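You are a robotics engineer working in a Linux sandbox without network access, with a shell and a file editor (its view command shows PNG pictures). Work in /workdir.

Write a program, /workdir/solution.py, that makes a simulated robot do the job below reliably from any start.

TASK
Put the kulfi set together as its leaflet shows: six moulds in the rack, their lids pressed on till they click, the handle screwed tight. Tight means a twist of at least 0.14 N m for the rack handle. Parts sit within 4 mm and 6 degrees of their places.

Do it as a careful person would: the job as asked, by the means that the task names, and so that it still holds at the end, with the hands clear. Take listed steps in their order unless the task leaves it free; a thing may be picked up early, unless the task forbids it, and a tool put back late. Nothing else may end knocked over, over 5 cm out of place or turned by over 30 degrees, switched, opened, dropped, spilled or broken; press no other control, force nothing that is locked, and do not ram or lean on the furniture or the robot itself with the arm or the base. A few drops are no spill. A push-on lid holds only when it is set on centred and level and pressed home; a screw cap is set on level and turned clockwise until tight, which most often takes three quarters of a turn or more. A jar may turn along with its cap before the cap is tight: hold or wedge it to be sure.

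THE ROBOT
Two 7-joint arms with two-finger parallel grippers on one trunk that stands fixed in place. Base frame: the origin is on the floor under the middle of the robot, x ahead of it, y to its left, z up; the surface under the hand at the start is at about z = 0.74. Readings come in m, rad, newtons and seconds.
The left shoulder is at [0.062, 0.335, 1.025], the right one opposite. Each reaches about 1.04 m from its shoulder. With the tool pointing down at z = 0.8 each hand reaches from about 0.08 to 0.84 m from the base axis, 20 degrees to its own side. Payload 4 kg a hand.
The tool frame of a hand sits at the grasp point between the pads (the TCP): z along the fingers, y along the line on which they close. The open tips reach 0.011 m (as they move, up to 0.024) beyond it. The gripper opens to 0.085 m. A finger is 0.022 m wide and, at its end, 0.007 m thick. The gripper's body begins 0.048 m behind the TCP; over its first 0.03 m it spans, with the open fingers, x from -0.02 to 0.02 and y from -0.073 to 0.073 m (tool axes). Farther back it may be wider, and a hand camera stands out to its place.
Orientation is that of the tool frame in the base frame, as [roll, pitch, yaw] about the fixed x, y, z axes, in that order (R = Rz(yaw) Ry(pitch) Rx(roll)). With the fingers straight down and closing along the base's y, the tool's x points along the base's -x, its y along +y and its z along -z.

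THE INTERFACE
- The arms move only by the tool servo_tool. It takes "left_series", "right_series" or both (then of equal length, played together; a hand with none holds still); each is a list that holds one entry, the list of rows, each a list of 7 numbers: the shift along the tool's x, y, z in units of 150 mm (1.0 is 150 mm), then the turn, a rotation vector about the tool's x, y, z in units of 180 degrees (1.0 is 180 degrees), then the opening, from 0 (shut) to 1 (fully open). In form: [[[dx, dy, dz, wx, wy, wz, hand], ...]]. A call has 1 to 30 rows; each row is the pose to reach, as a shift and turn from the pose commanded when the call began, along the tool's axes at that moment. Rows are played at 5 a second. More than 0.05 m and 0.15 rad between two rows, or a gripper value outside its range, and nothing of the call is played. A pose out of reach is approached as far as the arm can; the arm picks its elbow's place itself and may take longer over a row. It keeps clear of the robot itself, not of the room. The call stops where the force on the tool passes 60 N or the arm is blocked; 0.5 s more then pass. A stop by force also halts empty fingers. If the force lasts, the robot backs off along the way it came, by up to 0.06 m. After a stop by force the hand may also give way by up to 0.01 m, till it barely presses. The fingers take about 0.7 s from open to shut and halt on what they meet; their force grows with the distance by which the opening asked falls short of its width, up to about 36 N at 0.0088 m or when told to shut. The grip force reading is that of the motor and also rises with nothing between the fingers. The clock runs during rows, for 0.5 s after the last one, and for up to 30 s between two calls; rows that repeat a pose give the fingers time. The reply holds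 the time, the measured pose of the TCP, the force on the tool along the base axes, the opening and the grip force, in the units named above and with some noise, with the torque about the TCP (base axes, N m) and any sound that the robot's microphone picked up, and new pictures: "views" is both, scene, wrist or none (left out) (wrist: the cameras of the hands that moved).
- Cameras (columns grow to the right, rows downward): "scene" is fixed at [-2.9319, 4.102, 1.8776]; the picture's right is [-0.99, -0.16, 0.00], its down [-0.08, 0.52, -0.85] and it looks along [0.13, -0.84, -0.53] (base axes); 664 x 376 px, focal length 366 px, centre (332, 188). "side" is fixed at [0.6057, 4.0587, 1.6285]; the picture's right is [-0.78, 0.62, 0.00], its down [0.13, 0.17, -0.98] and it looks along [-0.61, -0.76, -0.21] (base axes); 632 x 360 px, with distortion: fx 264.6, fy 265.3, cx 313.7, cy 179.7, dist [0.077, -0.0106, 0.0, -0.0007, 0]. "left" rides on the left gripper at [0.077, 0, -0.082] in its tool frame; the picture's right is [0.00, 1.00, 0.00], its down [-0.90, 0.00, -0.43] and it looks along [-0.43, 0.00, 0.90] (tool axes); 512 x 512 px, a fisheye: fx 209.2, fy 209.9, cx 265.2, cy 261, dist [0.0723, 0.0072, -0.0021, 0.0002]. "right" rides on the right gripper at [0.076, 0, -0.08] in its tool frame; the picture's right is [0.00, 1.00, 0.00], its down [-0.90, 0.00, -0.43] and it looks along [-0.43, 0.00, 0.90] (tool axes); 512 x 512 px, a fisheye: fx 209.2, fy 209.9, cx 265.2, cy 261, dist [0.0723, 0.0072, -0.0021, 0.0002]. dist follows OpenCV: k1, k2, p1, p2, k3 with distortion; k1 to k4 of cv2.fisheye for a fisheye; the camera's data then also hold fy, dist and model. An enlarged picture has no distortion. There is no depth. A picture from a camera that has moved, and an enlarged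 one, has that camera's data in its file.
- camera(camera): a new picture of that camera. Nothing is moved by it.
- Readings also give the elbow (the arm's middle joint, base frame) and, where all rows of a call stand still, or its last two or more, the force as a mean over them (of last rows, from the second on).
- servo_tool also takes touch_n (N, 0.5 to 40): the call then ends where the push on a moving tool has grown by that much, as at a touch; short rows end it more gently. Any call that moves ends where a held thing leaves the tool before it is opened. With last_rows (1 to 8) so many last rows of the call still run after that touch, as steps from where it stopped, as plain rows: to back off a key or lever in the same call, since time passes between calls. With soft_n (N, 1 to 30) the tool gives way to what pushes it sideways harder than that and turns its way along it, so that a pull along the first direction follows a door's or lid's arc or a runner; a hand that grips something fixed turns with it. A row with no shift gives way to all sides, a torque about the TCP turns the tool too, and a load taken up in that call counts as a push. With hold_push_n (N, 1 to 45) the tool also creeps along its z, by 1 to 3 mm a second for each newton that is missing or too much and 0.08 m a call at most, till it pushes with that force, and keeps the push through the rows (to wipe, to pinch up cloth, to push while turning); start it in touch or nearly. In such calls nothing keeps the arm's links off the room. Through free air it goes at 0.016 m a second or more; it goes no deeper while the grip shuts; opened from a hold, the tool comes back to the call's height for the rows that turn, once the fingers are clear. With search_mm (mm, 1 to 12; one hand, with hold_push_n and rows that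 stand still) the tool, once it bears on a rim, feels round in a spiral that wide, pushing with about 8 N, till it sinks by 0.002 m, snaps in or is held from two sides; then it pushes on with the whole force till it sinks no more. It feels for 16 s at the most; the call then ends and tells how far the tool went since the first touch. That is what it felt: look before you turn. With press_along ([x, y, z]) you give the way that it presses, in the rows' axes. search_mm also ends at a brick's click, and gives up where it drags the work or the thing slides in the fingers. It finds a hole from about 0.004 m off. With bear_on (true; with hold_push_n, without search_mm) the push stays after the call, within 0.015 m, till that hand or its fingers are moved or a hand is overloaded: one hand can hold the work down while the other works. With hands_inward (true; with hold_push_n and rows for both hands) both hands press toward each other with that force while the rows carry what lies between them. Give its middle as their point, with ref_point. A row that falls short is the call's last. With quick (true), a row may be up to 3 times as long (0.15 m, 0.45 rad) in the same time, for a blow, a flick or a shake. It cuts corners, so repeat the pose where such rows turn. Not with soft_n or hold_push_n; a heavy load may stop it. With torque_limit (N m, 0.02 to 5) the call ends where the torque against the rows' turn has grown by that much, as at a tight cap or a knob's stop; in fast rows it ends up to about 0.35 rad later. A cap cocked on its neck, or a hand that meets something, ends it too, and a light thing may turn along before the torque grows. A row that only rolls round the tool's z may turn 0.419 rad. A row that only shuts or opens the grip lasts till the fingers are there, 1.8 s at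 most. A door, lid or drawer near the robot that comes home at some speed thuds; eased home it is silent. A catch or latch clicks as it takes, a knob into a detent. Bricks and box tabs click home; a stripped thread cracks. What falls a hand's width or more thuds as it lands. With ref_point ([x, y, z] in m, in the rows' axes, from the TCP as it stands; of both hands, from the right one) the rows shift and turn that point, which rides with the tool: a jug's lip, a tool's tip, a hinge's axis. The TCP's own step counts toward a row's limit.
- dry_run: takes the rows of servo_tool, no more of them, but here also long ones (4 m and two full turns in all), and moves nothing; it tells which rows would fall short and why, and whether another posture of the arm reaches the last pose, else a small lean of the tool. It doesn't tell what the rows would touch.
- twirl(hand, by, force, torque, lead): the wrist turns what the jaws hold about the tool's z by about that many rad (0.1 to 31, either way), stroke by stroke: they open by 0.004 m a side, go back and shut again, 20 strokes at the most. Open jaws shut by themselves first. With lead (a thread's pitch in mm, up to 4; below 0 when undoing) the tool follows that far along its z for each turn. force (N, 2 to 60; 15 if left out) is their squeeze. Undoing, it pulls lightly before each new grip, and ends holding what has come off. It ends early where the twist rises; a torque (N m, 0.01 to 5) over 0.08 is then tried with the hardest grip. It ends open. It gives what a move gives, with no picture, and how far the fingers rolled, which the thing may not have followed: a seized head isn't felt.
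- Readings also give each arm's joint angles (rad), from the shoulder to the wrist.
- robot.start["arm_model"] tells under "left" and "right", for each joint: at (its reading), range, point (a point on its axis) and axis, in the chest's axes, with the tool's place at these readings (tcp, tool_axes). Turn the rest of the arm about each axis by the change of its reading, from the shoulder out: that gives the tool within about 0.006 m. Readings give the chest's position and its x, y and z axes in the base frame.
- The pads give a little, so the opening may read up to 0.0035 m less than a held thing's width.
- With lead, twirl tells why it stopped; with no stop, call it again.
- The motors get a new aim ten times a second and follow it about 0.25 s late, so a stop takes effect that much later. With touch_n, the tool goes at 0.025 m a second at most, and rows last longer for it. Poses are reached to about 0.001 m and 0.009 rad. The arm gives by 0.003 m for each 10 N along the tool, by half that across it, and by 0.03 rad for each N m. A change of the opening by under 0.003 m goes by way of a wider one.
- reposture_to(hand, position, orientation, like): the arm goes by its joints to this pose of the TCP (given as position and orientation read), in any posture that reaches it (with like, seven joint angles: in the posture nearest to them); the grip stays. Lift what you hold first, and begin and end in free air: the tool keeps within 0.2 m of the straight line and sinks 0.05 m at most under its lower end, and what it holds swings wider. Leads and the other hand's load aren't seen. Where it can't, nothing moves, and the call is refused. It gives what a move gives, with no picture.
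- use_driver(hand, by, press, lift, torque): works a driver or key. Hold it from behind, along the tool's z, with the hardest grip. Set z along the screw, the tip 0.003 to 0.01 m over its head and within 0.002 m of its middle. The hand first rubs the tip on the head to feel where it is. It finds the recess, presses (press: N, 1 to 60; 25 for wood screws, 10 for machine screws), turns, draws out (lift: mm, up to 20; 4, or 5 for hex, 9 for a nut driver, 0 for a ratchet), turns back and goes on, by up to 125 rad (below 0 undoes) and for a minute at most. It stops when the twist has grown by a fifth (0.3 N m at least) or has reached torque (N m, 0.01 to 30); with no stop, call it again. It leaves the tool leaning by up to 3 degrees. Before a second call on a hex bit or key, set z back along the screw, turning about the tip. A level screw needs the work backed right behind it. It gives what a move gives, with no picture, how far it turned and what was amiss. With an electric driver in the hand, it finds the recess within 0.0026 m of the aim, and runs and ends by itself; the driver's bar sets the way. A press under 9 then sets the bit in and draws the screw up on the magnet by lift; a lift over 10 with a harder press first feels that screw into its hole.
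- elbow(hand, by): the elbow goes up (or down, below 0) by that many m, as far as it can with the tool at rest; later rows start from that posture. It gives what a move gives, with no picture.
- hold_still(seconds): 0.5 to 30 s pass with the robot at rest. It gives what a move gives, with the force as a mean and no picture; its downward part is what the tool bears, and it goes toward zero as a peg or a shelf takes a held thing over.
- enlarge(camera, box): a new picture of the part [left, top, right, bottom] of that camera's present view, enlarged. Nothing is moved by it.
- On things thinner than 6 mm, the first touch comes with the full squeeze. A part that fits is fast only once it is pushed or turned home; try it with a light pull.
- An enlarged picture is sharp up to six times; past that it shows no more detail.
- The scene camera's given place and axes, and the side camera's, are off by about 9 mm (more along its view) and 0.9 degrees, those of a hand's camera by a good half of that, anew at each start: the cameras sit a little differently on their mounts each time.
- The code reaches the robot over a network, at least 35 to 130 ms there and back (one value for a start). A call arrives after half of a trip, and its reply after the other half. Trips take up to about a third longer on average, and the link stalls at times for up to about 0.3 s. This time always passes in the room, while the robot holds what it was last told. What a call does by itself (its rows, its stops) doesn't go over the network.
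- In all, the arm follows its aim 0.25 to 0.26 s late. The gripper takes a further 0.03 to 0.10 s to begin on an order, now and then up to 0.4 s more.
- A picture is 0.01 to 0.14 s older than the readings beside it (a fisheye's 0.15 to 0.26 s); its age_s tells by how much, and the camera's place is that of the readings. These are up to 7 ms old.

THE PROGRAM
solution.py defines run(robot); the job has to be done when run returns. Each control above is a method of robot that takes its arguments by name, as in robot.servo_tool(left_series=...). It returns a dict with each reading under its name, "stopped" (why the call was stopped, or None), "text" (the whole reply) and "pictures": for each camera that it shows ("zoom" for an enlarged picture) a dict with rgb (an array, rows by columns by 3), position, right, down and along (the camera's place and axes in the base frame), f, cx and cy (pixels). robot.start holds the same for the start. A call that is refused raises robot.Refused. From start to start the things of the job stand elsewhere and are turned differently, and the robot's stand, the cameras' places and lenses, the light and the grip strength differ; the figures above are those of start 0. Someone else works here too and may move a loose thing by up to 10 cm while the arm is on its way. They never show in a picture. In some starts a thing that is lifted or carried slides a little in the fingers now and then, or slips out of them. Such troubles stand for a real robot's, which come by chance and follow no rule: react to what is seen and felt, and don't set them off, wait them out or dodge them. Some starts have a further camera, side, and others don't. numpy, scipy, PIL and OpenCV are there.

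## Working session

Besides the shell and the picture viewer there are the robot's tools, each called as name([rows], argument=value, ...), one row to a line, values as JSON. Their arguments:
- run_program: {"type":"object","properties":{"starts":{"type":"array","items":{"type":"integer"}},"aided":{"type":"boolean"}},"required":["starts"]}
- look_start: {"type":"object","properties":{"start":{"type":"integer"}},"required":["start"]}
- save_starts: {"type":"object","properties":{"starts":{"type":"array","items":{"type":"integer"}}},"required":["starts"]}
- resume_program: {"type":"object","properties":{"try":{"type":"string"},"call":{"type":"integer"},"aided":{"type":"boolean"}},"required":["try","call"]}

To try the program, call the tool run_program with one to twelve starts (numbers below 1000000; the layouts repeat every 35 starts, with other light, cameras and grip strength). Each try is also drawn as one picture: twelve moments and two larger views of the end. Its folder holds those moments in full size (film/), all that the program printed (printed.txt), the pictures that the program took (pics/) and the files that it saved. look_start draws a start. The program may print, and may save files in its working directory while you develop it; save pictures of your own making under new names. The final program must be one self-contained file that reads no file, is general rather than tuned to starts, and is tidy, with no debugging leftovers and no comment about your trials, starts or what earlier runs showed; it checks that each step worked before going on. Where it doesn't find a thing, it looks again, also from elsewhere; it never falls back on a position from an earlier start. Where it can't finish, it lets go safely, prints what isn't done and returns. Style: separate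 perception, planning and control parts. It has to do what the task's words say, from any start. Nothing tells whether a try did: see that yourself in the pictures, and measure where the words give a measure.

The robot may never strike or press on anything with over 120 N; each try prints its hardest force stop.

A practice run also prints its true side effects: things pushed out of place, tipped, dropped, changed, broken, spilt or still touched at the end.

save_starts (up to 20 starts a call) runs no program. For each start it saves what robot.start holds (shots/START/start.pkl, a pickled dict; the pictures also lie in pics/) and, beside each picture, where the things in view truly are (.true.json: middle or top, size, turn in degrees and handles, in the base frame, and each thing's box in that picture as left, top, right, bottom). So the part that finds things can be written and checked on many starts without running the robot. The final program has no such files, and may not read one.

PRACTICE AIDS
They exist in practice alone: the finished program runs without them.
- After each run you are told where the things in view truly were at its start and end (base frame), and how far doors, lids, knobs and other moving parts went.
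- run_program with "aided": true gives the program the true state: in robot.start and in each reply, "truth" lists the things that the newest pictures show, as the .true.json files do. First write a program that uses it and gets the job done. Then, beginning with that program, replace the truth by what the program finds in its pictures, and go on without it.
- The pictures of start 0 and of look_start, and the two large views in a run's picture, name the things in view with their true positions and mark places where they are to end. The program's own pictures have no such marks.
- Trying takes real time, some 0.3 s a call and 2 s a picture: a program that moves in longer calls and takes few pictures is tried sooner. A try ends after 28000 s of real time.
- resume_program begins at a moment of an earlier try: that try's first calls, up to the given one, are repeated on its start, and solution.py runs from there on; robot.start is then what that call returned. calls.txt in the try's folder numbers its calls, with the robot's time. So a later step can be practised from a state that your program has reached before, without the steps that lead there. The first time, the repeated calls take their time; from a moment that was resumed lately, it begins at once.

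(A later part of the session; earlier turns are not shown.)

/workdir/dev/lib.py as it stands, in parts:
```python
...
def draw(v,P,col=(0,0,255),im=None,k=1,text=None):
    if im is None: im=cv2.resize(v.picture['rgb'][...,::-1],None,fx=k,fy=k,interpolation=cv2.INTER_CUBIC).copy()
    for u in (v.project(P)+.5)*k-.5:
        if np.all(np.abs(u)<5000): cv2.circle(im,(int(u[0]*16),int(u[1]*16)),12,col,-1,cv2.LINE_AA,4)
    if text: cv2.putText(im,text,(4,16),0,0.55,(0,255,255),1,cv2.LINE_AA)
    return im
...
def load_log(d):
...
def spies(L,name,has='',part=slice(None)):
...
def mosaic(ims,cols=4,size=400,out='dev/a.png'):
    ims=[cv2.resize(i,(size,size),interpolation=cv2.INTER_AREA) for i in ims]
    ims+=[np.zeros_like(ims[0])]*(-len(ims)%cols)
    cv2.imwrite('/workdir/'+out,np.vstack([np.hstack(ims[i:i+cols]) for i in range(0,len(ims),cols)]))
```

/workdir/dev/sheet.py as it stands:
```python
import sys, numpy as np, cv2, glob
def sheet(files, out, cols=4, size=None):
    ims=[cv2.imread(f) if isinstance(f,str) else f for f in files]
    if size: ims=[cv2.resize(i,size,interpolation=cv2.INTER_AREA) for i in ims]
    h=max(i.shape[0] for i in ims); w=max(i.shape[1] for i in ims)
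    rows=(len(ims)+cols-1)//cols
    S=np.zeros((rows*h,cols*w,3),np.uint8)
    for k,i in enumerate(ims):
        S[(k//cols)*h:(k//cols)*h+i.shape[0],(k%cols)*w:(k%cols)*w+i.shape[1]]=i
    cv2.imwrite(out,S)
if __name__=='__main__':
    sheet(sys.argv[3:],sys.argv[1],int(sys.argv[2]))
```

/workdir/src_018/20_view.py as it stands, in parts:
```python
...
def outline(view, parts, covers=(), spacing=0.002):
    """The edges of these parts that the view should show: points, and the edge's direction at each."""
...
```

run_program(starts=[38,43,46,48])

```text
start 38: the program ran to its end; ended at 1093 s after 425 calls; force stops 0; side effects: none; picture: runs/020_start38/film.png
truly, at the start (base frame, m): kulfi rack middle [0.618, -0.113, 0.773], turned -92.0 degrees; kulfi mould middle [0.424, -0.071, 0.752], turned 140.0 degrees; kulfi mould middle [0.524, -0.283, 0.752], turned -31.0 degrees; kulfi mould middle [0.551, 0.066, 0.752], turned 140.0 degrees; kulfi mould middle [0.618, -0.303, 0.752], turned -14.0 degrees; kulfi mould middle [0.708, 0.054, 0.752], turned 146.0 degrees; kulfi mould middle [0.696, -0.273, 0.752], turned -27.0 degrees; green mould lid middle [0.803, 0.072, 0.747], turned 7.0 degrees; yellow mould lid middle [0.436, -0.326, 0.747], turned -86.0 degrees; pink mould lid middle [0.698, 0.173, 0.747], turned 103.0 degrees; green mould lid middle [0.748, -0.407, 0.747], turned 63.0 degrees; yellow mould lid middle [0.803, 0.181, 0.747], turned -27.0 degrees; pink mould lid middle [0.764, -0.281, 0.747], turned -24.0 degrees; rack handle middle [0.784, -0.085, 0.783], turned 53.0 degrees; pan support middle [0.595, 0.38, 0.766], turned -90.0 degrees; crown cover middle [0.715, 0.255, 0.747], turned -90.0 degrees
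truly, at the end (base frame, m): kulfi rack middle [0.618, -0.113, 0.773], turned -92.0 degrees; kulfi mould middle [0.668, -0.145, 0.787], turned 76.0 degrees; kulfi mould middle [0.621, -0.119, 0.817], turned -87.0 degrees; kulfi mould middle [0.669, -0.085, 0.787], turned -77.0 degrees; kulfi mould middle [0.563, -0.137, 0.786], turned -34.0 degrees; kulfi mould middle [0.62, -0.054, 0.787], turned -64.0 degrees; kulfi mould middle [0.608, -0.185, 0.837], turned 9.0 degrees; green mould lid middle [0.803, 0.072, 0.747], turned 7.0 degrees; yellow mould lid middle [0.436, -0.326, 0.747], turned -86.0 degrees; pink mould lid middle [0.698, 0.173, 0.747], turned 103.0 degrees; green mould lid middle [0.748, -0.407, 0.747], turned 63.0 degrees; yellow mould lid middle [0.803, 0.181, 0.747], turned -27.0 degrees; pink mould lid middle [0.764, -0.281, 0.747], turned -24.0 degrees; rack handle middle [0.784, -0.085, 0.783], turned 53.0 degrees; pan support middle [0.595, 0.38, 0.766], turned -90.0 degrees
   hole 5 0.84 0.31 'mould';   handle 0.14 False
   further {'mould': 2}
   survey -0.49199999999999977 [ 0.6182 -0.1127  0.74  ] [('handle', [0.785, -0.085, 0.783]), ('yellow lid', [0.802, 0.182, 0.747]), ('green lid', [0.804, 0.073, 0.747]), ('green lid', [0.748, -0.407, 0.747]), ('pink lid', [0.698, 0.173, 0.747]), ('yellow lid', [0.436, -0.327, 0.747]), ('pink lid', [0.764, -0.282, 0.747]), ('mould', [0.697, -0.275, 0.752])] 74
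right picks mould at [ 0.697 -0.275  0.752] slant 72 tilt -0.0 cost 2.47
   part 0.53 [-0.2  2.6  0. ]
   load 0.74 [-1.9 -0.1  2.2] [-0.7 -0.  -2. ]
   rack 0.43 [2.3 0.3 0. ] 0.3
   load 0.8 [ 2.5  0.2 -1.3] [-0.1 -0.  -0.3]
   in [ 0.8 -0.7  8.9] [ 0.  -0.6  0. ]
The mould didn't go into its place.
   rack 0.64 [-0.4  0.1  0. ] 0.3
   load 0.45 [-0.7  0.3  1.6] [ 0.3 -0.9  1. ]
   in [0.2 0.3 9. ] [ 0.4 -1.6  0.3]
The mould didn't go into its place.
CHAOS drops mould [ 0.608 -0.184  0.904]
Looking again, since the mould slipped out of the right hand.
   rack quality 0.31 0.73
   rack 0.75 [-0. -0.  0.] 0.0
   hole 0 0.85 0.13 'mould';   hole 1 0.21 0.11 '';   hole 2 0.28 0.2 '';   hole 3 0.15 0.17 '';   hole 4 0.41 0.29 'mould';   hole 5 0.85 0.28 'mould';   handle 0.16 False
   further {'mould': 3}
   survey -0.49199999999999977 [ 0.6188 -0.1127  0.74  ] [('green lid', [0.803, 0.072, 0.747]), ('pink lid', [0.698, 0.173, 0.747]), ('green lid', [0.749, -0.405, 0.747]), ('handle', [0.785, -0.085, 0.783]), ('yellow lid', [0.436, -0.327, 0.747]), ('yellow lid', [0.804, 0.182, 0.747]), ('pink lid', [0.764, -0.281, 0.747])] 112
Looking again, since no mould is to be seen.
   rack quality 0.29 0.74
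   rack 0.74 [-0.  -0.1  0. ] 0.0
   hole 0 0.85 0.22 'mould';   hole 1 0.23 0.13 '';   hole 2 0.26 0.17 '';   hole 3 0.19 0.16 '';   hole 4 0.34 0.25 'mould';   hole 5 0.86 0.31 'mould';   handle 0.12 False
   further {'mould': 3}
   survey -0.49199999999999977 [ 0.6185 -0.1126  0.74  ] [('green lid', [0.804, 0.073, 0.747]), ('yellow lid', [0.803, 0.182, 0.747]), ('handle', [0.785, -0.086, 0.783]), ('pink lid', [0.697, 0.173, 0.747]), ('green lid', [0.747, -0.406, 0.747]), ('yellow lid', [0.436, -0.327, 0.747]), ('pink lid', [0.763, -0.279, 0.747])] 106
Looking again, since no mould is to be seen.
Not done: put a mould in; put a mould in; put a mould in; put a green lid on; put a green lid on; put a yellow lid on; put a yellow lid on; put a pink lid on; put a pink lid on; put the handle on; screw the handle tight.
real 1554 s, cpu 581 s

start 43: the program ran to its end; ended at 918 s after 335 calls; force stops 0; side effects: none; picture: runs/020_start43/film.png
truly, at the start (base frame, m): kulfi rack middle [0.43, -0.163, 0.773], turned -1.0 degrees; kulfi mould middle [0.501, -0.007, 0.752], turned 168.0 degrees; kulfi mould middle [0.521, -0.357, 0.752], turned -47.0 degrees; kulfi mould middle [0.602, 0.028, 0.752], turned 145.0 degrees; kulfi mould middle [0.744, -0.232, 0.752], turned -39.0 degrees; kulfi mould middle [0.645, -0.088, 0.752], turned 153.0 degrees; kulfi mould middle [0.639, -0.287, 0.752], turned -33.0 degrees; green mould lid middle [0.362, 0.068, 0.747], turned 2.0 degrees; yellow mould lid middle [0.674, -0.454, 0.747], turned -175.0 degrees; pink mould lid middle [0.82, -0.091, 0.747], turned -112.0 degrees; green mould lid middle [0.564, -0.163, 0.747], turned -175.0 degrees; yellow mould lid middle [0.777, 0.115, 0.747],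 turned 175.0 degrees; pink mould lid middle [0.639, -0.382, 0.747], turned -142.0 degrees; rack handle middle [0.751, -0.128, 0.783], turned 157.0 degrees; crown cover middle [0.715, 0.205, 0.747], turned -90.0 degrees; pan support middle [0.595, 0.33, 0.766], turned -90.0 degrees
truly, at the end (base frame, m): kulfi rack middle [0.43, -0.163, 0.773], turned -1.0 degrees; kulfi mould middle [0.458, -0.213, 0.787], turned 149.0 degrees; kulfi mould middle [0.401, -0.214, 0.787], turned -30.0 degrees; kulfi mould middle [0.488, -0.163, 0.787], turned -92.0 degrees; kulfi mould middle [0.744, -0.232, 0.752], turned -39.0 degrees; kulfi mould middle [0.46, -0.114, 0.787], turned -91.0 degrees; kulfi mould middle [0.46, -0.114, 0.813], turned -32.0 degrees; green mould lid middle [0.362, 0.068, 0.747], turned 2.0 degrees; yellow mould lid middle [0.674, -0.454, 0.747], turned -175.0 degrees; pink mould lid middle [0.82, -0.091, 0.747], turned -112.0 degrees; green mould lid middle [0.564, -0.163, 0.747], turned -175.0 degrees; yellow mould lid middle [0.777, 0.115, 0.747], turned 175.0 degrees; pink mould lid middle [0.639, -0.382, 0.747], turned -142.0 degrees; rack handle middle [0.751, -0.128, 0.783], turned 157.0 degrees; pan support middle [0.595, 0.33, 0.766], turned -90.0 degrees
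0.21 0.21 '';   hole 3 0.74 0.3 'mould';   hole 4 0.67 0.23 'mould';   hole 5 0.75 0.14 'mould';   handle 0.09 False
   survey -0.5399999999999998 [ 0.4298 -0.1631  0.74  ] [('green lid', [0.361, 0.069, 0.747]), ('yellow lid', [0.778, 0.115, 0.747]), ('yellow lid', [0.672, -0.457, 0.747]), ('handle', [0.753, -0.128, 0.783]), ('mould', [0.744, -0.233, 0.752]), ('pink lid', [0.822, -0.093, 0.747]), ('green lid', [0.564, -0.164, 0.747]), ('pink lid', [0.638, -0.385, 0.747]), ('mould', [0.458, -0.12, 0.814])] 70
right picks mould at [ 0.458 -0.12   0.814] slant -56 tilt 0.0 cost 2.91
   part 0.3 [-2.8  6.8  0. ]
Looking again, since the mould is no longer where it was.
   rack quality 0.51 0.72
   rack 0.83 [ 0.8 -0.2  0. ] 0.2
   hole 0 0.47 0.33 'mould';   hole 1 0.21 0.12 '';   hole 2 0.14 0.14 '';   hole 3 0.81 0.33 'mould';   hole 4 0.59 0.25 'mould';   hole 5 0.89 0.24 'mould';   handle 0.1 False
   further {}
   survey -0.5419999999999998 [ 0.4298 -0.1631  0.74  ] [('green lid', [0.362, 0.068, 0.747]), ('yellow lid', [0.775, 0.114, 0.747]), ('yellow lid', [0.672, -0.456, 0.747]), ('handle', [0.752, -0.13, 0.783]), ('green lid', [0.564, -0.163, 0.747]), ('pink lid', [0.818, -0.091, 0.747]), ('pink lid', [0.639, -0.382, 0.747]), ('mould', [0.459, -0.118, 0.811])] 222
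right picks mould at [ 0.459 -0.118  0.811] slant -56 tilt 0.0 cost 3.1
   part 0.37 [-0.1  3.4  0. ]
Looking again, since the mould is no longer where it was.
   rack quality 0.57 0.78
   rack 0.77 [0.1 0.3 0. ] 0.1
   hole 0 0.37 0.34 'mould';   hole 1 0.23 0.13 '';   hole 2 0.21 0.18 '';   hole 3 0.68 0.27 'mould';   hole 4 0.67 0.19 'mould';   hole 5 0.76 0.2 'mould';   handle 0.06 False
   further {}
   survey -0.5419999999999998 [ 0.4297 -0.1631  0.74  ] [('green lid', [0.563, -0.164, 0.747]), ('green lid', [0.36, 0.068, 0.747]), ('yellow lid', [0.776, 0.116, 0.747]), ('handle', [0.75, -0.13, 0.783]), ('yellow lid', [0.672, -0.454, 0.747]), ('pink lid', [0.818, -0.093, 0.747]), ('mould', [0.715, 0.205, 0.783]), ('pink lid', [0.639, -0.382, 0.747]), ('mould', [0.996, 0.407, 0.752])] 422
right picks mould at [0.715 0.205 0.783] slant 132 tilt 0.0 cost 7.87
      near mould 0.48
   part 0.29 [-7.1 -1.7  0. ]
Looking again, since the mould is no longer where it was.
Not done: put a mould in; put a mould in; put a green lid on; put a green lid on; put a yellow lid on; put a yellow lid on; put a pink lid on; put a pink lid on; put the handle on; screw the handle tight.
real 1330 s, cpu 505 s

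start 46: the program ran to its end; ended at 1122 s after 418 calls; force stops 0; side effects: none; picture: runs/020_start46/film.png
truly, at the start (base frame, m): kulfi rack middle [0.577, -0.138, 0.773], turned -92.0 degrees; kulfi mould middle [0.52, 0.058, 0.752], turned 169.0 degrees; kulfi mould middle [0.432, -0.203, 0.752], turned -19.0 degrees; kulfi mould middle [0.607, 0.022, 0.752], turned 143.0 degrees; kulfi mould middle [0.585, -0.317, 0.752], turned -41.0 degrees; kulfi mould middle [0.721, -0.048, 0.752], turned 153.0 degrees; kulfi mould middle [0.726, -0.3, 0.752], turned -52.0 degrees; green mould lid middle [0.798, 0.117, 0.747], turned 102.0 degrees; yellow mould lid middle [0.805, -0.432, 0.747], turned -24.0 degrees; pink mould lid middle [0.805, 0.002, 0.747], turned -6.0 degrees; green mould lid middle [0.434, -0.413, 0.747], turned 38.0 degrees; yellow mould lid middle [0.426, 0.125, 0.747], turned -152.0 degrees; pink mould lid middle [0.716, -0.404, 0.747], turned 46.0 degrees; rack handle middle [0.404, -0.082, 0.783], turned -81.0 degrees; pan support middle [0.595, 0.38, 0.766], turned -90.0 degrees; crown cover middle [0.715, 0.255, 0.747], turned -90.0 degrees
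truly, at the end (base frame, m): kulfi rack middle [0.577, -0.138, 0.773], turned -92.0 degrees; kulfi mould middle [0.579, -0.08, 0.787], turned -79.0 degrees; kulfi mould middle [0.627, -0.168, 0.787], turned 59.0 degrees; kulfi mould middle [0.628, -0.11, 0.787], turned -76.0 degrees; kulfi mould middle [0.525, -0.163, 0.787], turned -45.0 degrees; kulfi mould middle [0.574, -0.197, 0.787], turned -1.0 degrees; kulfi mould middle [0.53, -0.102, 0.786], turned -60.0 degrees; green mould lid middle [0.798, 0.117, 0.747], turned 102.0 degrees; yellow mould lid middle [0.805, -0.432, 0.747], turned -24.0 degrees; pink mould lid middle [0.805, 0.002, 0.747], turned -6.0 degrees; green mould lid middle [0.434, -0.413, 0.747], turned 38.0 degrees; yellow mould lid middle [0.426, 0.125, 0.747], turned -152.0 degrees; pink mould lid middle [0.716, -0.404, 0.747], turned 46.0 degrees; rack handle middle [0.404, -0.082, 0.783], turned -81.0 degrees; pan support middle [0.595, 0.38, 0.766], turned -90.0 degrees
9999999999998 [ 0.5763 -0.1373  0.74  ] [('handle', [0.404, -0.081, 0.783]), ('green lid', [0.798, 0.117, 0.747]), ('yellow lid', [0.426, 0.125, 0.747]), ('pink lid', [0.805, 0.002, 0.747]), ('green lid', [0.435, -0.411, 0.747]), ('yellow lid', [0.806, -0.433, 0.747]), ('pink lid', [0.717, -0.404, 0.747])] 58
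Looking again, since no mould is to be seen.
   rack quality 0.39 0.74
   rack 0.83 [-0.1 -0.4  0. ] 0.4
   hole 0 0.84 0.21 'mould';   hole 1 0.26 0.16 '';   hole 2 0.78 0.28 'mould';   hole 3 0.72 0.27 'mould';   hole 4 0.78 0.23 'mould';   hole 5 0.89 0.26 'mould';   handle 0.19 False
   further {'mould': 1, 'pink lid': 1}
   survey -0.49199999999999977 [ 0.5763 -0.1373  0.74  ] [('green lid', [0.798, 0.117, 0.747]), ('yellow lid', [0.426, 0.126, 0.747]), ('handle', [0.404, -0.081, 0.783]), ('yellow lid', [0.806, -0.43, 0.747]), ('pink lid', [0.805, 0.002, 0.747]), ('green lid', [0.434, -0.411, 0.747]), ('pink lid', [0.717, -0.403, 0.747])] 56
Looking again, since no mould is to be seen.
   rack quality 0.31 0.69
   rack 0.84 [-0.1 -0.6  0. ] 0.4
   hole 0 0.85 0.2 'mould';   hole 1 0.22 0.14 '';   hole 2 0.77 0.32 'mould';   hole 3 0.72 0.32 'mould';   hole 4 0.76 0.24 'mould';   hole 5 0.89 0.26 'mould';   handle 0.12 False
   further {'mould': 1}
   survey -0.49199999999999977 [ 0.5763 -0.1374  0.74  ] [('handle', [0.404, -0.081, 0.783]), ('green lid', [0.798, 0.118, 0.747]), ('green lid', [0.435, -0.411, 0.747]), ('yellow lid', [0.426, 0.126, 0.747]), ('pink lid', [0.804, 0.002, 0.747]), ('yellow lid', [0.806, -0.43, 0.747]), ('pink lid', [0.717, -0.403, 0.747])] 74
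Looking again, since no mould is to be seen.
   rack quality 0.32 0.69
   rack 0.87 [-0.4 -0.4  0. ] 0.3
   hole 0 0.85 0.12 'mould';   hole 1 0.21 0.14 '';   hole 2 0.8 0.28 'mould';   hole 3 0.8 0.17 'mould';   hole 4 0.83 0.3 'mould';   hole 5 0.85 0.27 'mould';   handle 0.09 False
   further {'mould': 1}
   survey -0.49199999999999977 [ 0.5763 -0.1375  0.74  ] [('yellow lid', [0.426, 0.125, 0.747]), ('handle', [0.404, -0.081, 0.783]), ('green lid', [0.799, 0.118, 0.747]), ('pink lid', [0.805, 0.002, 0.747]), ('green lid', [0.435, -0.412, 0.747]), ('yellow lid', [0.808, -0.432, 0.747]), ('pink lid', [0.716, -0.404, 0.747])] 54
Looking again, since no mould is to be seen.
Not done: put a mould in; put a green lid on; put a green lid on; put a yellow lid on; put a yellow lid on; put a pink lid on; put a pink lid on; put the handle on; screw the handle tight.
real 1555 s, cpu 580 s

start 48: the program ran to its end; ended at 1225 s after 460 calls; force stops 0; side effects: none; picture: runs/020_start48/film.png
truly, at the start (base frame, m): kulfi rack middle [0.618, -0.213, 0.773], turned -94.0 degrees; kulfi mould middle [0.576, -0.053, 0.752], turned 136.0 degrees; kulfi mould middle [0.562, -0.404, 0.752], turned -52.0 degrees; kulfi mould middle [0.659, -0.03, 0.752], turned 167.0 degrees; kulfi mould middle [0.655, -0.376, 0.752], turned -7.0 degrees; kulfi mould middle [0.739, -0.049, 0.752], turned 139.0 degrees; kulfi mould middle [0.729, -0.415, 0.752], turned -24.0 degrees; green mould lid middle [0.652, 0.08, 0.747], turned 131.0 degrees; yellow mould lid middle [0.435, -0.258, 0.747], turned -136.0 degrees; pink mould lid middle [0.445, -0.133, 0.747], turned 115.0 degrees; green mould lid middle [0.58, -0.522, 0.747], turned 92.0 degrees; yellow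 mould lid middle [0.48, -0.047, 0.747], turned -30.0 degrees; pink mould lid middle [0.783, -0.248, 0.747], turned -163.0 degrees; rack handle middle [0.799, -0.186, 0.783], turned 101.0 degrees; crown cover middle [0.765, 0.155, 0.747], turned -90.0 degrees; pan support middle [0.645, 0.28, 0.766], turned -90.0 degrees
truly, at the end (base frame, m): kulfi rack middle [0.618, -0.213, 0.773], turned -94.0 degrees; kulfi mould middle [0.615, -0.27, 0.787], turned -4.0 degrees; kulfi mould middle [0.671, -0.186, 0.787], turned -49.0 degrees; kulfi mould middle [0.57, -0.181, 0.787], turned 101.0 degrees; kulfi mould middle [0.623, -0.155, 0.787], turned -50.0 degrees; kulfi mould middle [0.546, -0.24, 0.837], turned 56.0 degrees; kulfi mould middle [0.666, -0.244, 0.787], turned 72.0 degrees; green mould lid middle [0.652, 0.08, 0.747], turned 131.0 degrees; yellow mould lid middle [0.435, -0.258, 0.747], turned -136.0 degrees; pink mould lid middle [0.445, -0.133, 0.747], turned 115.0 degrees; green mould lid middle [0.58, -0.522, 0.747], turned 92.0 degrees; yellow mould lid middle [0.48, -0.047, 0.747], turned -30.0 degrees; pink mould lid middle [0.783, -0.248, 0.747], turned -163.0 degrees; rack handle middle [0.799, -0.186, 0.783], turned 101.0 degrees
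mould at [0.766 0.155 0.783] slant 132 tilt 0.0 cost 7.69
      near mould 0.46
   part 0.25 [ 3.6 -2.2  0. ]
Looking again, since the mould is no longer where it was.
   rack quality 0.23 0.64
   rack 0.86 [-0.3  0.2  0. ] 0.9
   hole 0 0.87 0.27 'mould';   hole 1 0.87 0.25 'mould';   hole 2 0.18 0.17 '';   hole 3 0.77 0.34 'mould';   hole 4 0.8 0.25 'mould';   hole 5 0.87 0.32 'mould';   handle 0.09 False
   survey -0.5899999999999999 [ 0.618  -0.2124  0.74  ] [('green lid', [0.582, -0.52, 0.747]), ('green lid', [0.652, 0.08, 0.747]), ('handle', [0.799, -0.186, 0.783]), ('yellow lid', [0.436, -0.257, 0.747]), ('yellow lid', [0.481, -0.047, 0.747]), ('pink lid', [0.444, -0.133, 0.747]), ('pink lid', [0.782, -0.249, 0.747]), ('mould', [0.972, 0.358, 0.752])] 298
Looking again, since no mould is within reach.
   rack quality 0.28 0.68
   rack 0.83 [0.5 0.3 0. ] 0.0
   hole 0 0.83 0.25 'mould';   hole 1 0.77 0.27 'mould';   hole 2 0.24 0.14 '';   hole 3 0.74 0.37 'mould';   hole 4 0.8 0.24 'mould';   hole 5 0.85 0.15 'mould';   handle 0.15 False
   further {'mould': 1}
   survey -0.5899999999999999 [ 0.6182 -0.2123  0.74  ] [('green lid', [0.652, 0.08, 0.747]), ('green lid', [0.582, -0.521, 0.747]), ('handle', [0.799, -0.186, 0.783]), ('yellow lid', [0.48, -0.046, 0.747]), ('pink lid', [0.445, -0.132, 0.747]), ('yellow lid', [0.435, -0.258, 0.747]), ('pink lid', [0.783, -0.248, 0.747]), ('mould', [1.037, 0.361, 0.752])] 344
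Looking again, since no mould is within reach.
   rack quality 0.44 0.8
   rack 0.78 [1.5 1.1 0. ] 0.6
   hole 0 0.86 0.21 'mould';   hole 1 0.93 0.25 'mould';   hole 2 0.23 0.12 '';   hole 3 0.71 0.22 'mould';   hole 4 0.79 0.24 'mould';   hole 5 0.82 0.23 'mould';   handle 0.08 False
   further {}
   survey -0.5879999999999999 [ 0.6182 -0.2125  0.74  ] [('green lid', [0.653, 0.08, 0.747]), ('handle', [0.799, -0.185, 0.783]), ('yellow lid', [0.436, -0.258, 0.747]), ('green lid', [0.582, -0.521, 0.747]), ('yellow lid', [0.481, -0.047, 0.747]), ('pink lid', [0.446, -0.133, 0.747]), ('pink lid', [0.782, -0.249, 0.747]), ('mould', [0.765, 0.154, 0.783])] 172
left picks mould at [0.765 0.154 0.783] slant 132 tilt 0.0 cost 7.7
      near mould 0.44
   part 0.26 [-2.7  4.3  0. ]
Looking again, since the mould is no longer where it was.
Not done: put a mould in; put a green lid on; put a green lid on; put a yellow lid on; put a yellow lid on; put a pink lid on; put a pink lid on; put the handle on; screw the handle tight.
real 1673 s, cpu 609 s
```

```bash
cd /workdir && for s in 38 43 46 48; do echo == $s; grep -n "CHAOS\|Looking again\|didn't\|pushe\|put down\|refused\|spare" runs/020_start$s/printed.txt | cut -c1-110 | head -9; done; cat > dev/g4.py <<'EOF'
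from lib import *
ims=[]
for s in (38,43,46,48):
    L=load_log(f'020_start{s}')
    R=spies(L,'find_on_rack'); print(s,len(R))
    for a,r in (R[0],R[len(R)//2],R[-1]):
        v=a[0]; im=v.picture['rgb'][...,::-1].copy()
        r=sorted(r,key=lambda p:-p[1])
        if r: im=draw(v,outline(v,[r[0][0]])[0],text=f'{s} {r[0][1]:.2f}')
        ims.append(im)
mosaic(ims,6,260)
EOF
cd dev && python g4.py
```

```text
== 38
31:CHAOS drops mould [ 0.584 -0.125  0.904]
32:Looking again, since the mould slipped out of the right hand.
41:CHAOS drops mould [ 0.577 -0.139  0.903]
42:Looking again, since the mould slipped out of the right hand.
54:The mould didn't go into its place.
58:The mould didn't go into its place.
59:CHAOS drops mould [ 0.608 -0.184  0.904]
60:Looking again, since the mould slipped out of the right hand.
66:Looking again, since no mould is to be seen.
== 43
34:Looking again, since no mould is within reach.
42:CHAOS drops mould [ 0.457 -0.121  0.905]
43:Looking again, since the mould slipped out of the right hand.
50:Looking again, since the mould is no longer where it was.
58:Looking again, since the mould is no longer where it was.
67:Looking again, since the mould is no longer where it was.
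== 46
47:CHAOS drops mould [ 0.526 -0.086  0.905]
48:Looking again, since the mould slipped out of the right hand.
54:Looking again, since no mould is to be seen.
60:Looking again, since no mould is to be seen.
66:Looking again, since no mould is to be seen.
72:Looking again, since no mould is to be seen.
== 48
38:CHAOS drops mould [ 0.531 -0.204  0.905]
39:Looking again, since the mould slipped out of the left hand.
44:right picks mould at [ 0.578 -0.203  0.806] slant 80 tilt 0.0 cost 7.03 spare 0.05 0.004
47:   put down at [0.379 0.049 0.773] 6.95
58:   put down at [0.35  0.04  0.773] 6.47
62:CHAOS drops mould [ 0.542 -0.244  0.905]
63:Looking again, since the mould slipped out of the right hand.
72:Looking again, since the mould is no longer where it was.
77:Looking again, since no mould is within reach.
38 8
43 6
46 8
48 8
```

View /workdir/dev/a.png

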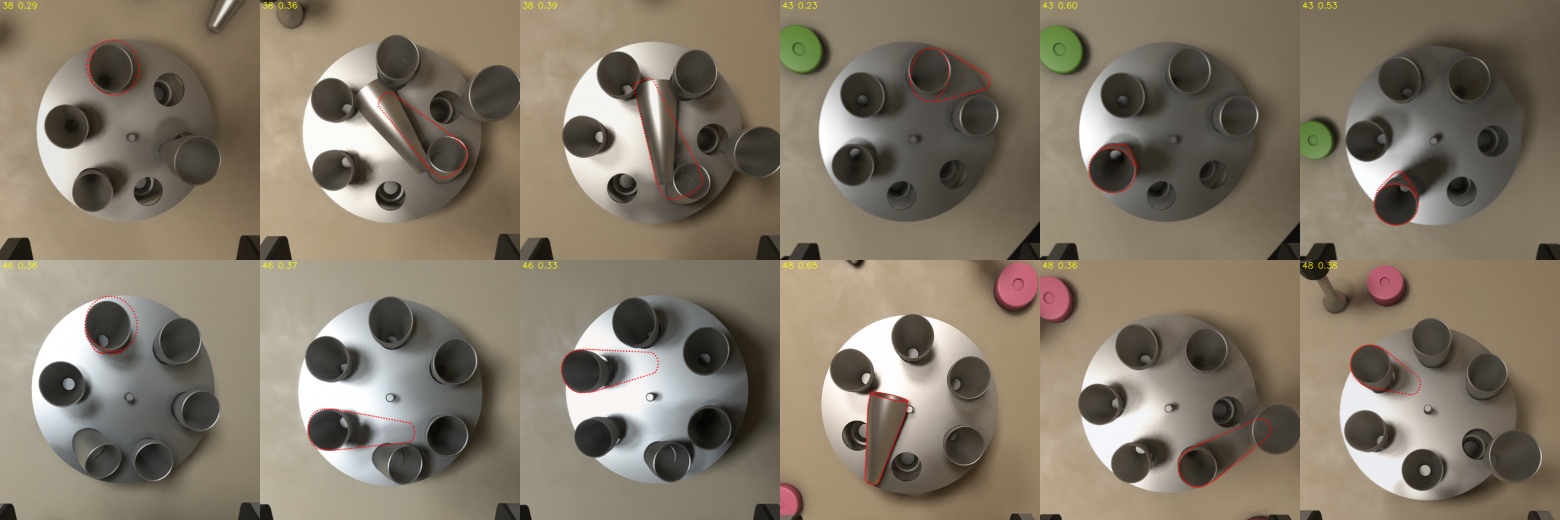

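```bash
cd /workdir && wc -l src/*.py && cat mk.sh && ls runs | tail -20 && sed -n 1,60p runs/020_start43/printed.txt | cut -c1-220
```

```text
    17 src/00_head.py
   230 src/10_shapes.py
   223 src/20_view.py
   398 src/25_find.py
   470 src/30_plan.py
   126 src/40_arm.py
   502 src/50_job.py
  1966 total
#!/bin/bash
# development build: sources plus the logging wrapper
cat src/*.py dev/wrap.py > solution.py && python -m py_compile solution.py && wc -l solution.py
014_start4
014_start7
015_start10
016_start1
016_start19
016_start4
016_start7
017_start11
017_start15
017_start2
017_start8
018_start37
018_start40
018_start41
018_start44
019_start40
020_start38
020_start43
020_start46
020_start48
   rack quality 0.4 0.67
   mount right [ 8.6993  3.3309 -0.6305 -0.5619  6.8229  9.7814] [ 0.4299 -0.1633  0.74  ] 0.8508511096249545
   mount left [ -2.5727  -1.4212  -4.9591 -10.7625  -0.2319   4.5199] [ 0.4298 -0.1632  0.74  ] 0.8108806361458993
   rack quality 0.59 0.79
   survey -0.5399999999999998 [ 0.4297 -0.1634  0.74  ] [('yellow lid', [0.671, -0.457, 0.747]), ('green lid', [0.362, 0.068, 0.747]), ('yellow lid', [0.778, 0.114, 0.747]), ('mould', [0.645, -0.089, 0.752]), ('pink lid'
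left picks mould at [0.601 0.028 0.752] slant 64 tilt -0.0 cost 0.81
   part 0.64 [ 0.7 -0.4  0. ]
   load 0.83 [-0.7 -0.9  1.6] [-0.1  0.3 -0.2]
   rack 0.85 [1.4 0.2 0. ] 0.1
   load 0.84 [-1.   0.   0.8] [-0.2 -0.  -0.4]
   in [ 0.1  0.2 -2. ] [-0.3 -0.3  0.2]
   seat mould 5 0.66 [-0.3  0.2 -0. ]
left picks mould at [ 0.645 -0.089  0.752] slant 64 tilt -0.0 cost 1.11
   part 0.72 [-1.1  0.8  0. ]
   load 0.8 [ 0.5 -1.1  0.2] [0.1 0.7 0.1]
   rack 0.88 [-0.8 -0.4  0. ] 0.1
   load 0.77 [-1.4  0.2  1.9] [ 0.  -0.1  0.1]
   in [ 0.1 -0.6 -2.1] [ 0.6 -0.1 -0.8]
   seat mould 0 0.78 [ 0.6  0.1 -0.1]
right picks mould at [ 0.501 -0.007  0.752] slant 72 tilt 0.0 cost 1.6
   part 0.59 [-0.5 -0.6  0. ]
   load 0.79 [-0.6 -0.  -0.1] [-0.  -0.1 -0. ]
   rack 0.89 [-1. -0.  0.] 0.2
   load 0.72 [ 0.1 -0.3  1.1] [ 0.2 -0.1  0.5]
   in [ 0.1  0.5 -0.4] [ 0.4 -0.1  1.1]
   seat mould 4 0.88 [ 0.   0.7 -0. ]
right picks mould at [ 0.52  -0.357  0.752] slant -72 tilt 0.0 cost 2.67
   part 0.67 [ 1.2 -0.3  0. ]
   load 0.86 [ 0.7 -1.   0.8] [ 0.2  0.4 -0.6]
   rack 0.77 [2.  0.7 0. ] 0.3
   load 0.83 [-0.4  0.2 -0.1] [-0.1  0.1  0.4]
   in [ 0.1 -0.   0.2] [0.1 0.  1.2]
   seat mould 3 0.79 [-0.1 -0.1  0.5]
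Looking again, since no mould is within reach.
   rack quality 0.38 0.81
   rack 0.85 [ 0.5 -0.2  0. ] 0.0
   hole 0 0.75 0.34 'mould';   hole 1 0.2 0.11 '';   hole 2 0.11 0.13 '';   hole 3 0.78 0.34 'mould';   hole 4 0.56 0.24 'mould';   hole 5 0.85 0.22 'mould';   handle 0.08 False
   survey -0.5399999999999998 [ 0.4298 -0.1632  0.74  ] [('green lid', [0.361, 0.069, 0.747]), ('handle', [0.749, -0.129, 0.783]), ('pink lid', [0.818, -0.091, 0.747]), ('yellow lid', [0.778, 0.114, 0.747]), ('yellow lid
right picks mould at [ 0.64  -0.288  0.752] slant -72 tilt -0.0 cost 2.43
   part 0.72 [-0.8  1.8  0. ]
   load 0.86 [-1.1 -0.4  1.2] [ 0.  -0.2 -0.1]
CHAOS drops mould [ 0.457 -0.121  0.905]
Looking again, since the mould slipped out of the right hand.
   rack quality 0.48 0.81
   rack 0.81 [ 0.  -0.4  0. ] 0.0
   hole 0 0.44 0.35 'mould';   hole 1 0.19 0.12 '';   hole 2 0.21 0.21 '';   hole 3 0.74 0.3 'mould';   hole 4 0.67 0.23 'mould';   hole 5 0.75 0.14 'mould';   handle 0.09 False
   survey -0.5399999999999998 [ 0.4298 -0.1631  0.74  ] [('green lid', [0.361, 0.069, 0.747]), ('yellow lid', [0.778, 0.115, 0.747]), ('yellow lid', [0.672, -0.457, 0.747]), ('handle', [0.753, -0.128, 0.783]), ('mould', 
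right picks mould at [ 0.458 -0.12   0.814] slant -56 tilt 0.0 cost 2.91
   part 0.3 [-2.8  6.8  0. ]
Looking again, since the mould is no longer where it was.
   rack quality 0.51 0.72
   rack 0.83 [ 0.8 -0.2  0. ] 0.2
   hole 0 0.47 0.33 'mould';   hole 1 0.21 0.12 '';   hole 2 0.14 0.14 '';   hole 3 0.81 0.33 'mould';   hole 4 0.59 0.25 'mould';   hole 5 0.89 0.24 'mould';   handle 0.1 False
   further {}
   survey -0.5419999999999998 [ 0.4298 -0.1631  0.74  ] [('green lid', [0.362, 0.068, 0.747]), ('yellow lid', [0.775, 0.114, 0.747]), ('yellow lid', [0.672, -0.456, 0.747]), ('handle', [0.752, -0.13, 0.783]), ('green lid
right picks mould at [ 0.459 -0.118  0.811] slant -56 tilt 0.0 cost 3.1
   part 0.37 [-0.1  3.4  0. ]
Looking again, since the mould is no longer where it was.
   rack quality 0.57 0.78
   rack 0.77 [0.1 0.3 0. ] 0.1
```

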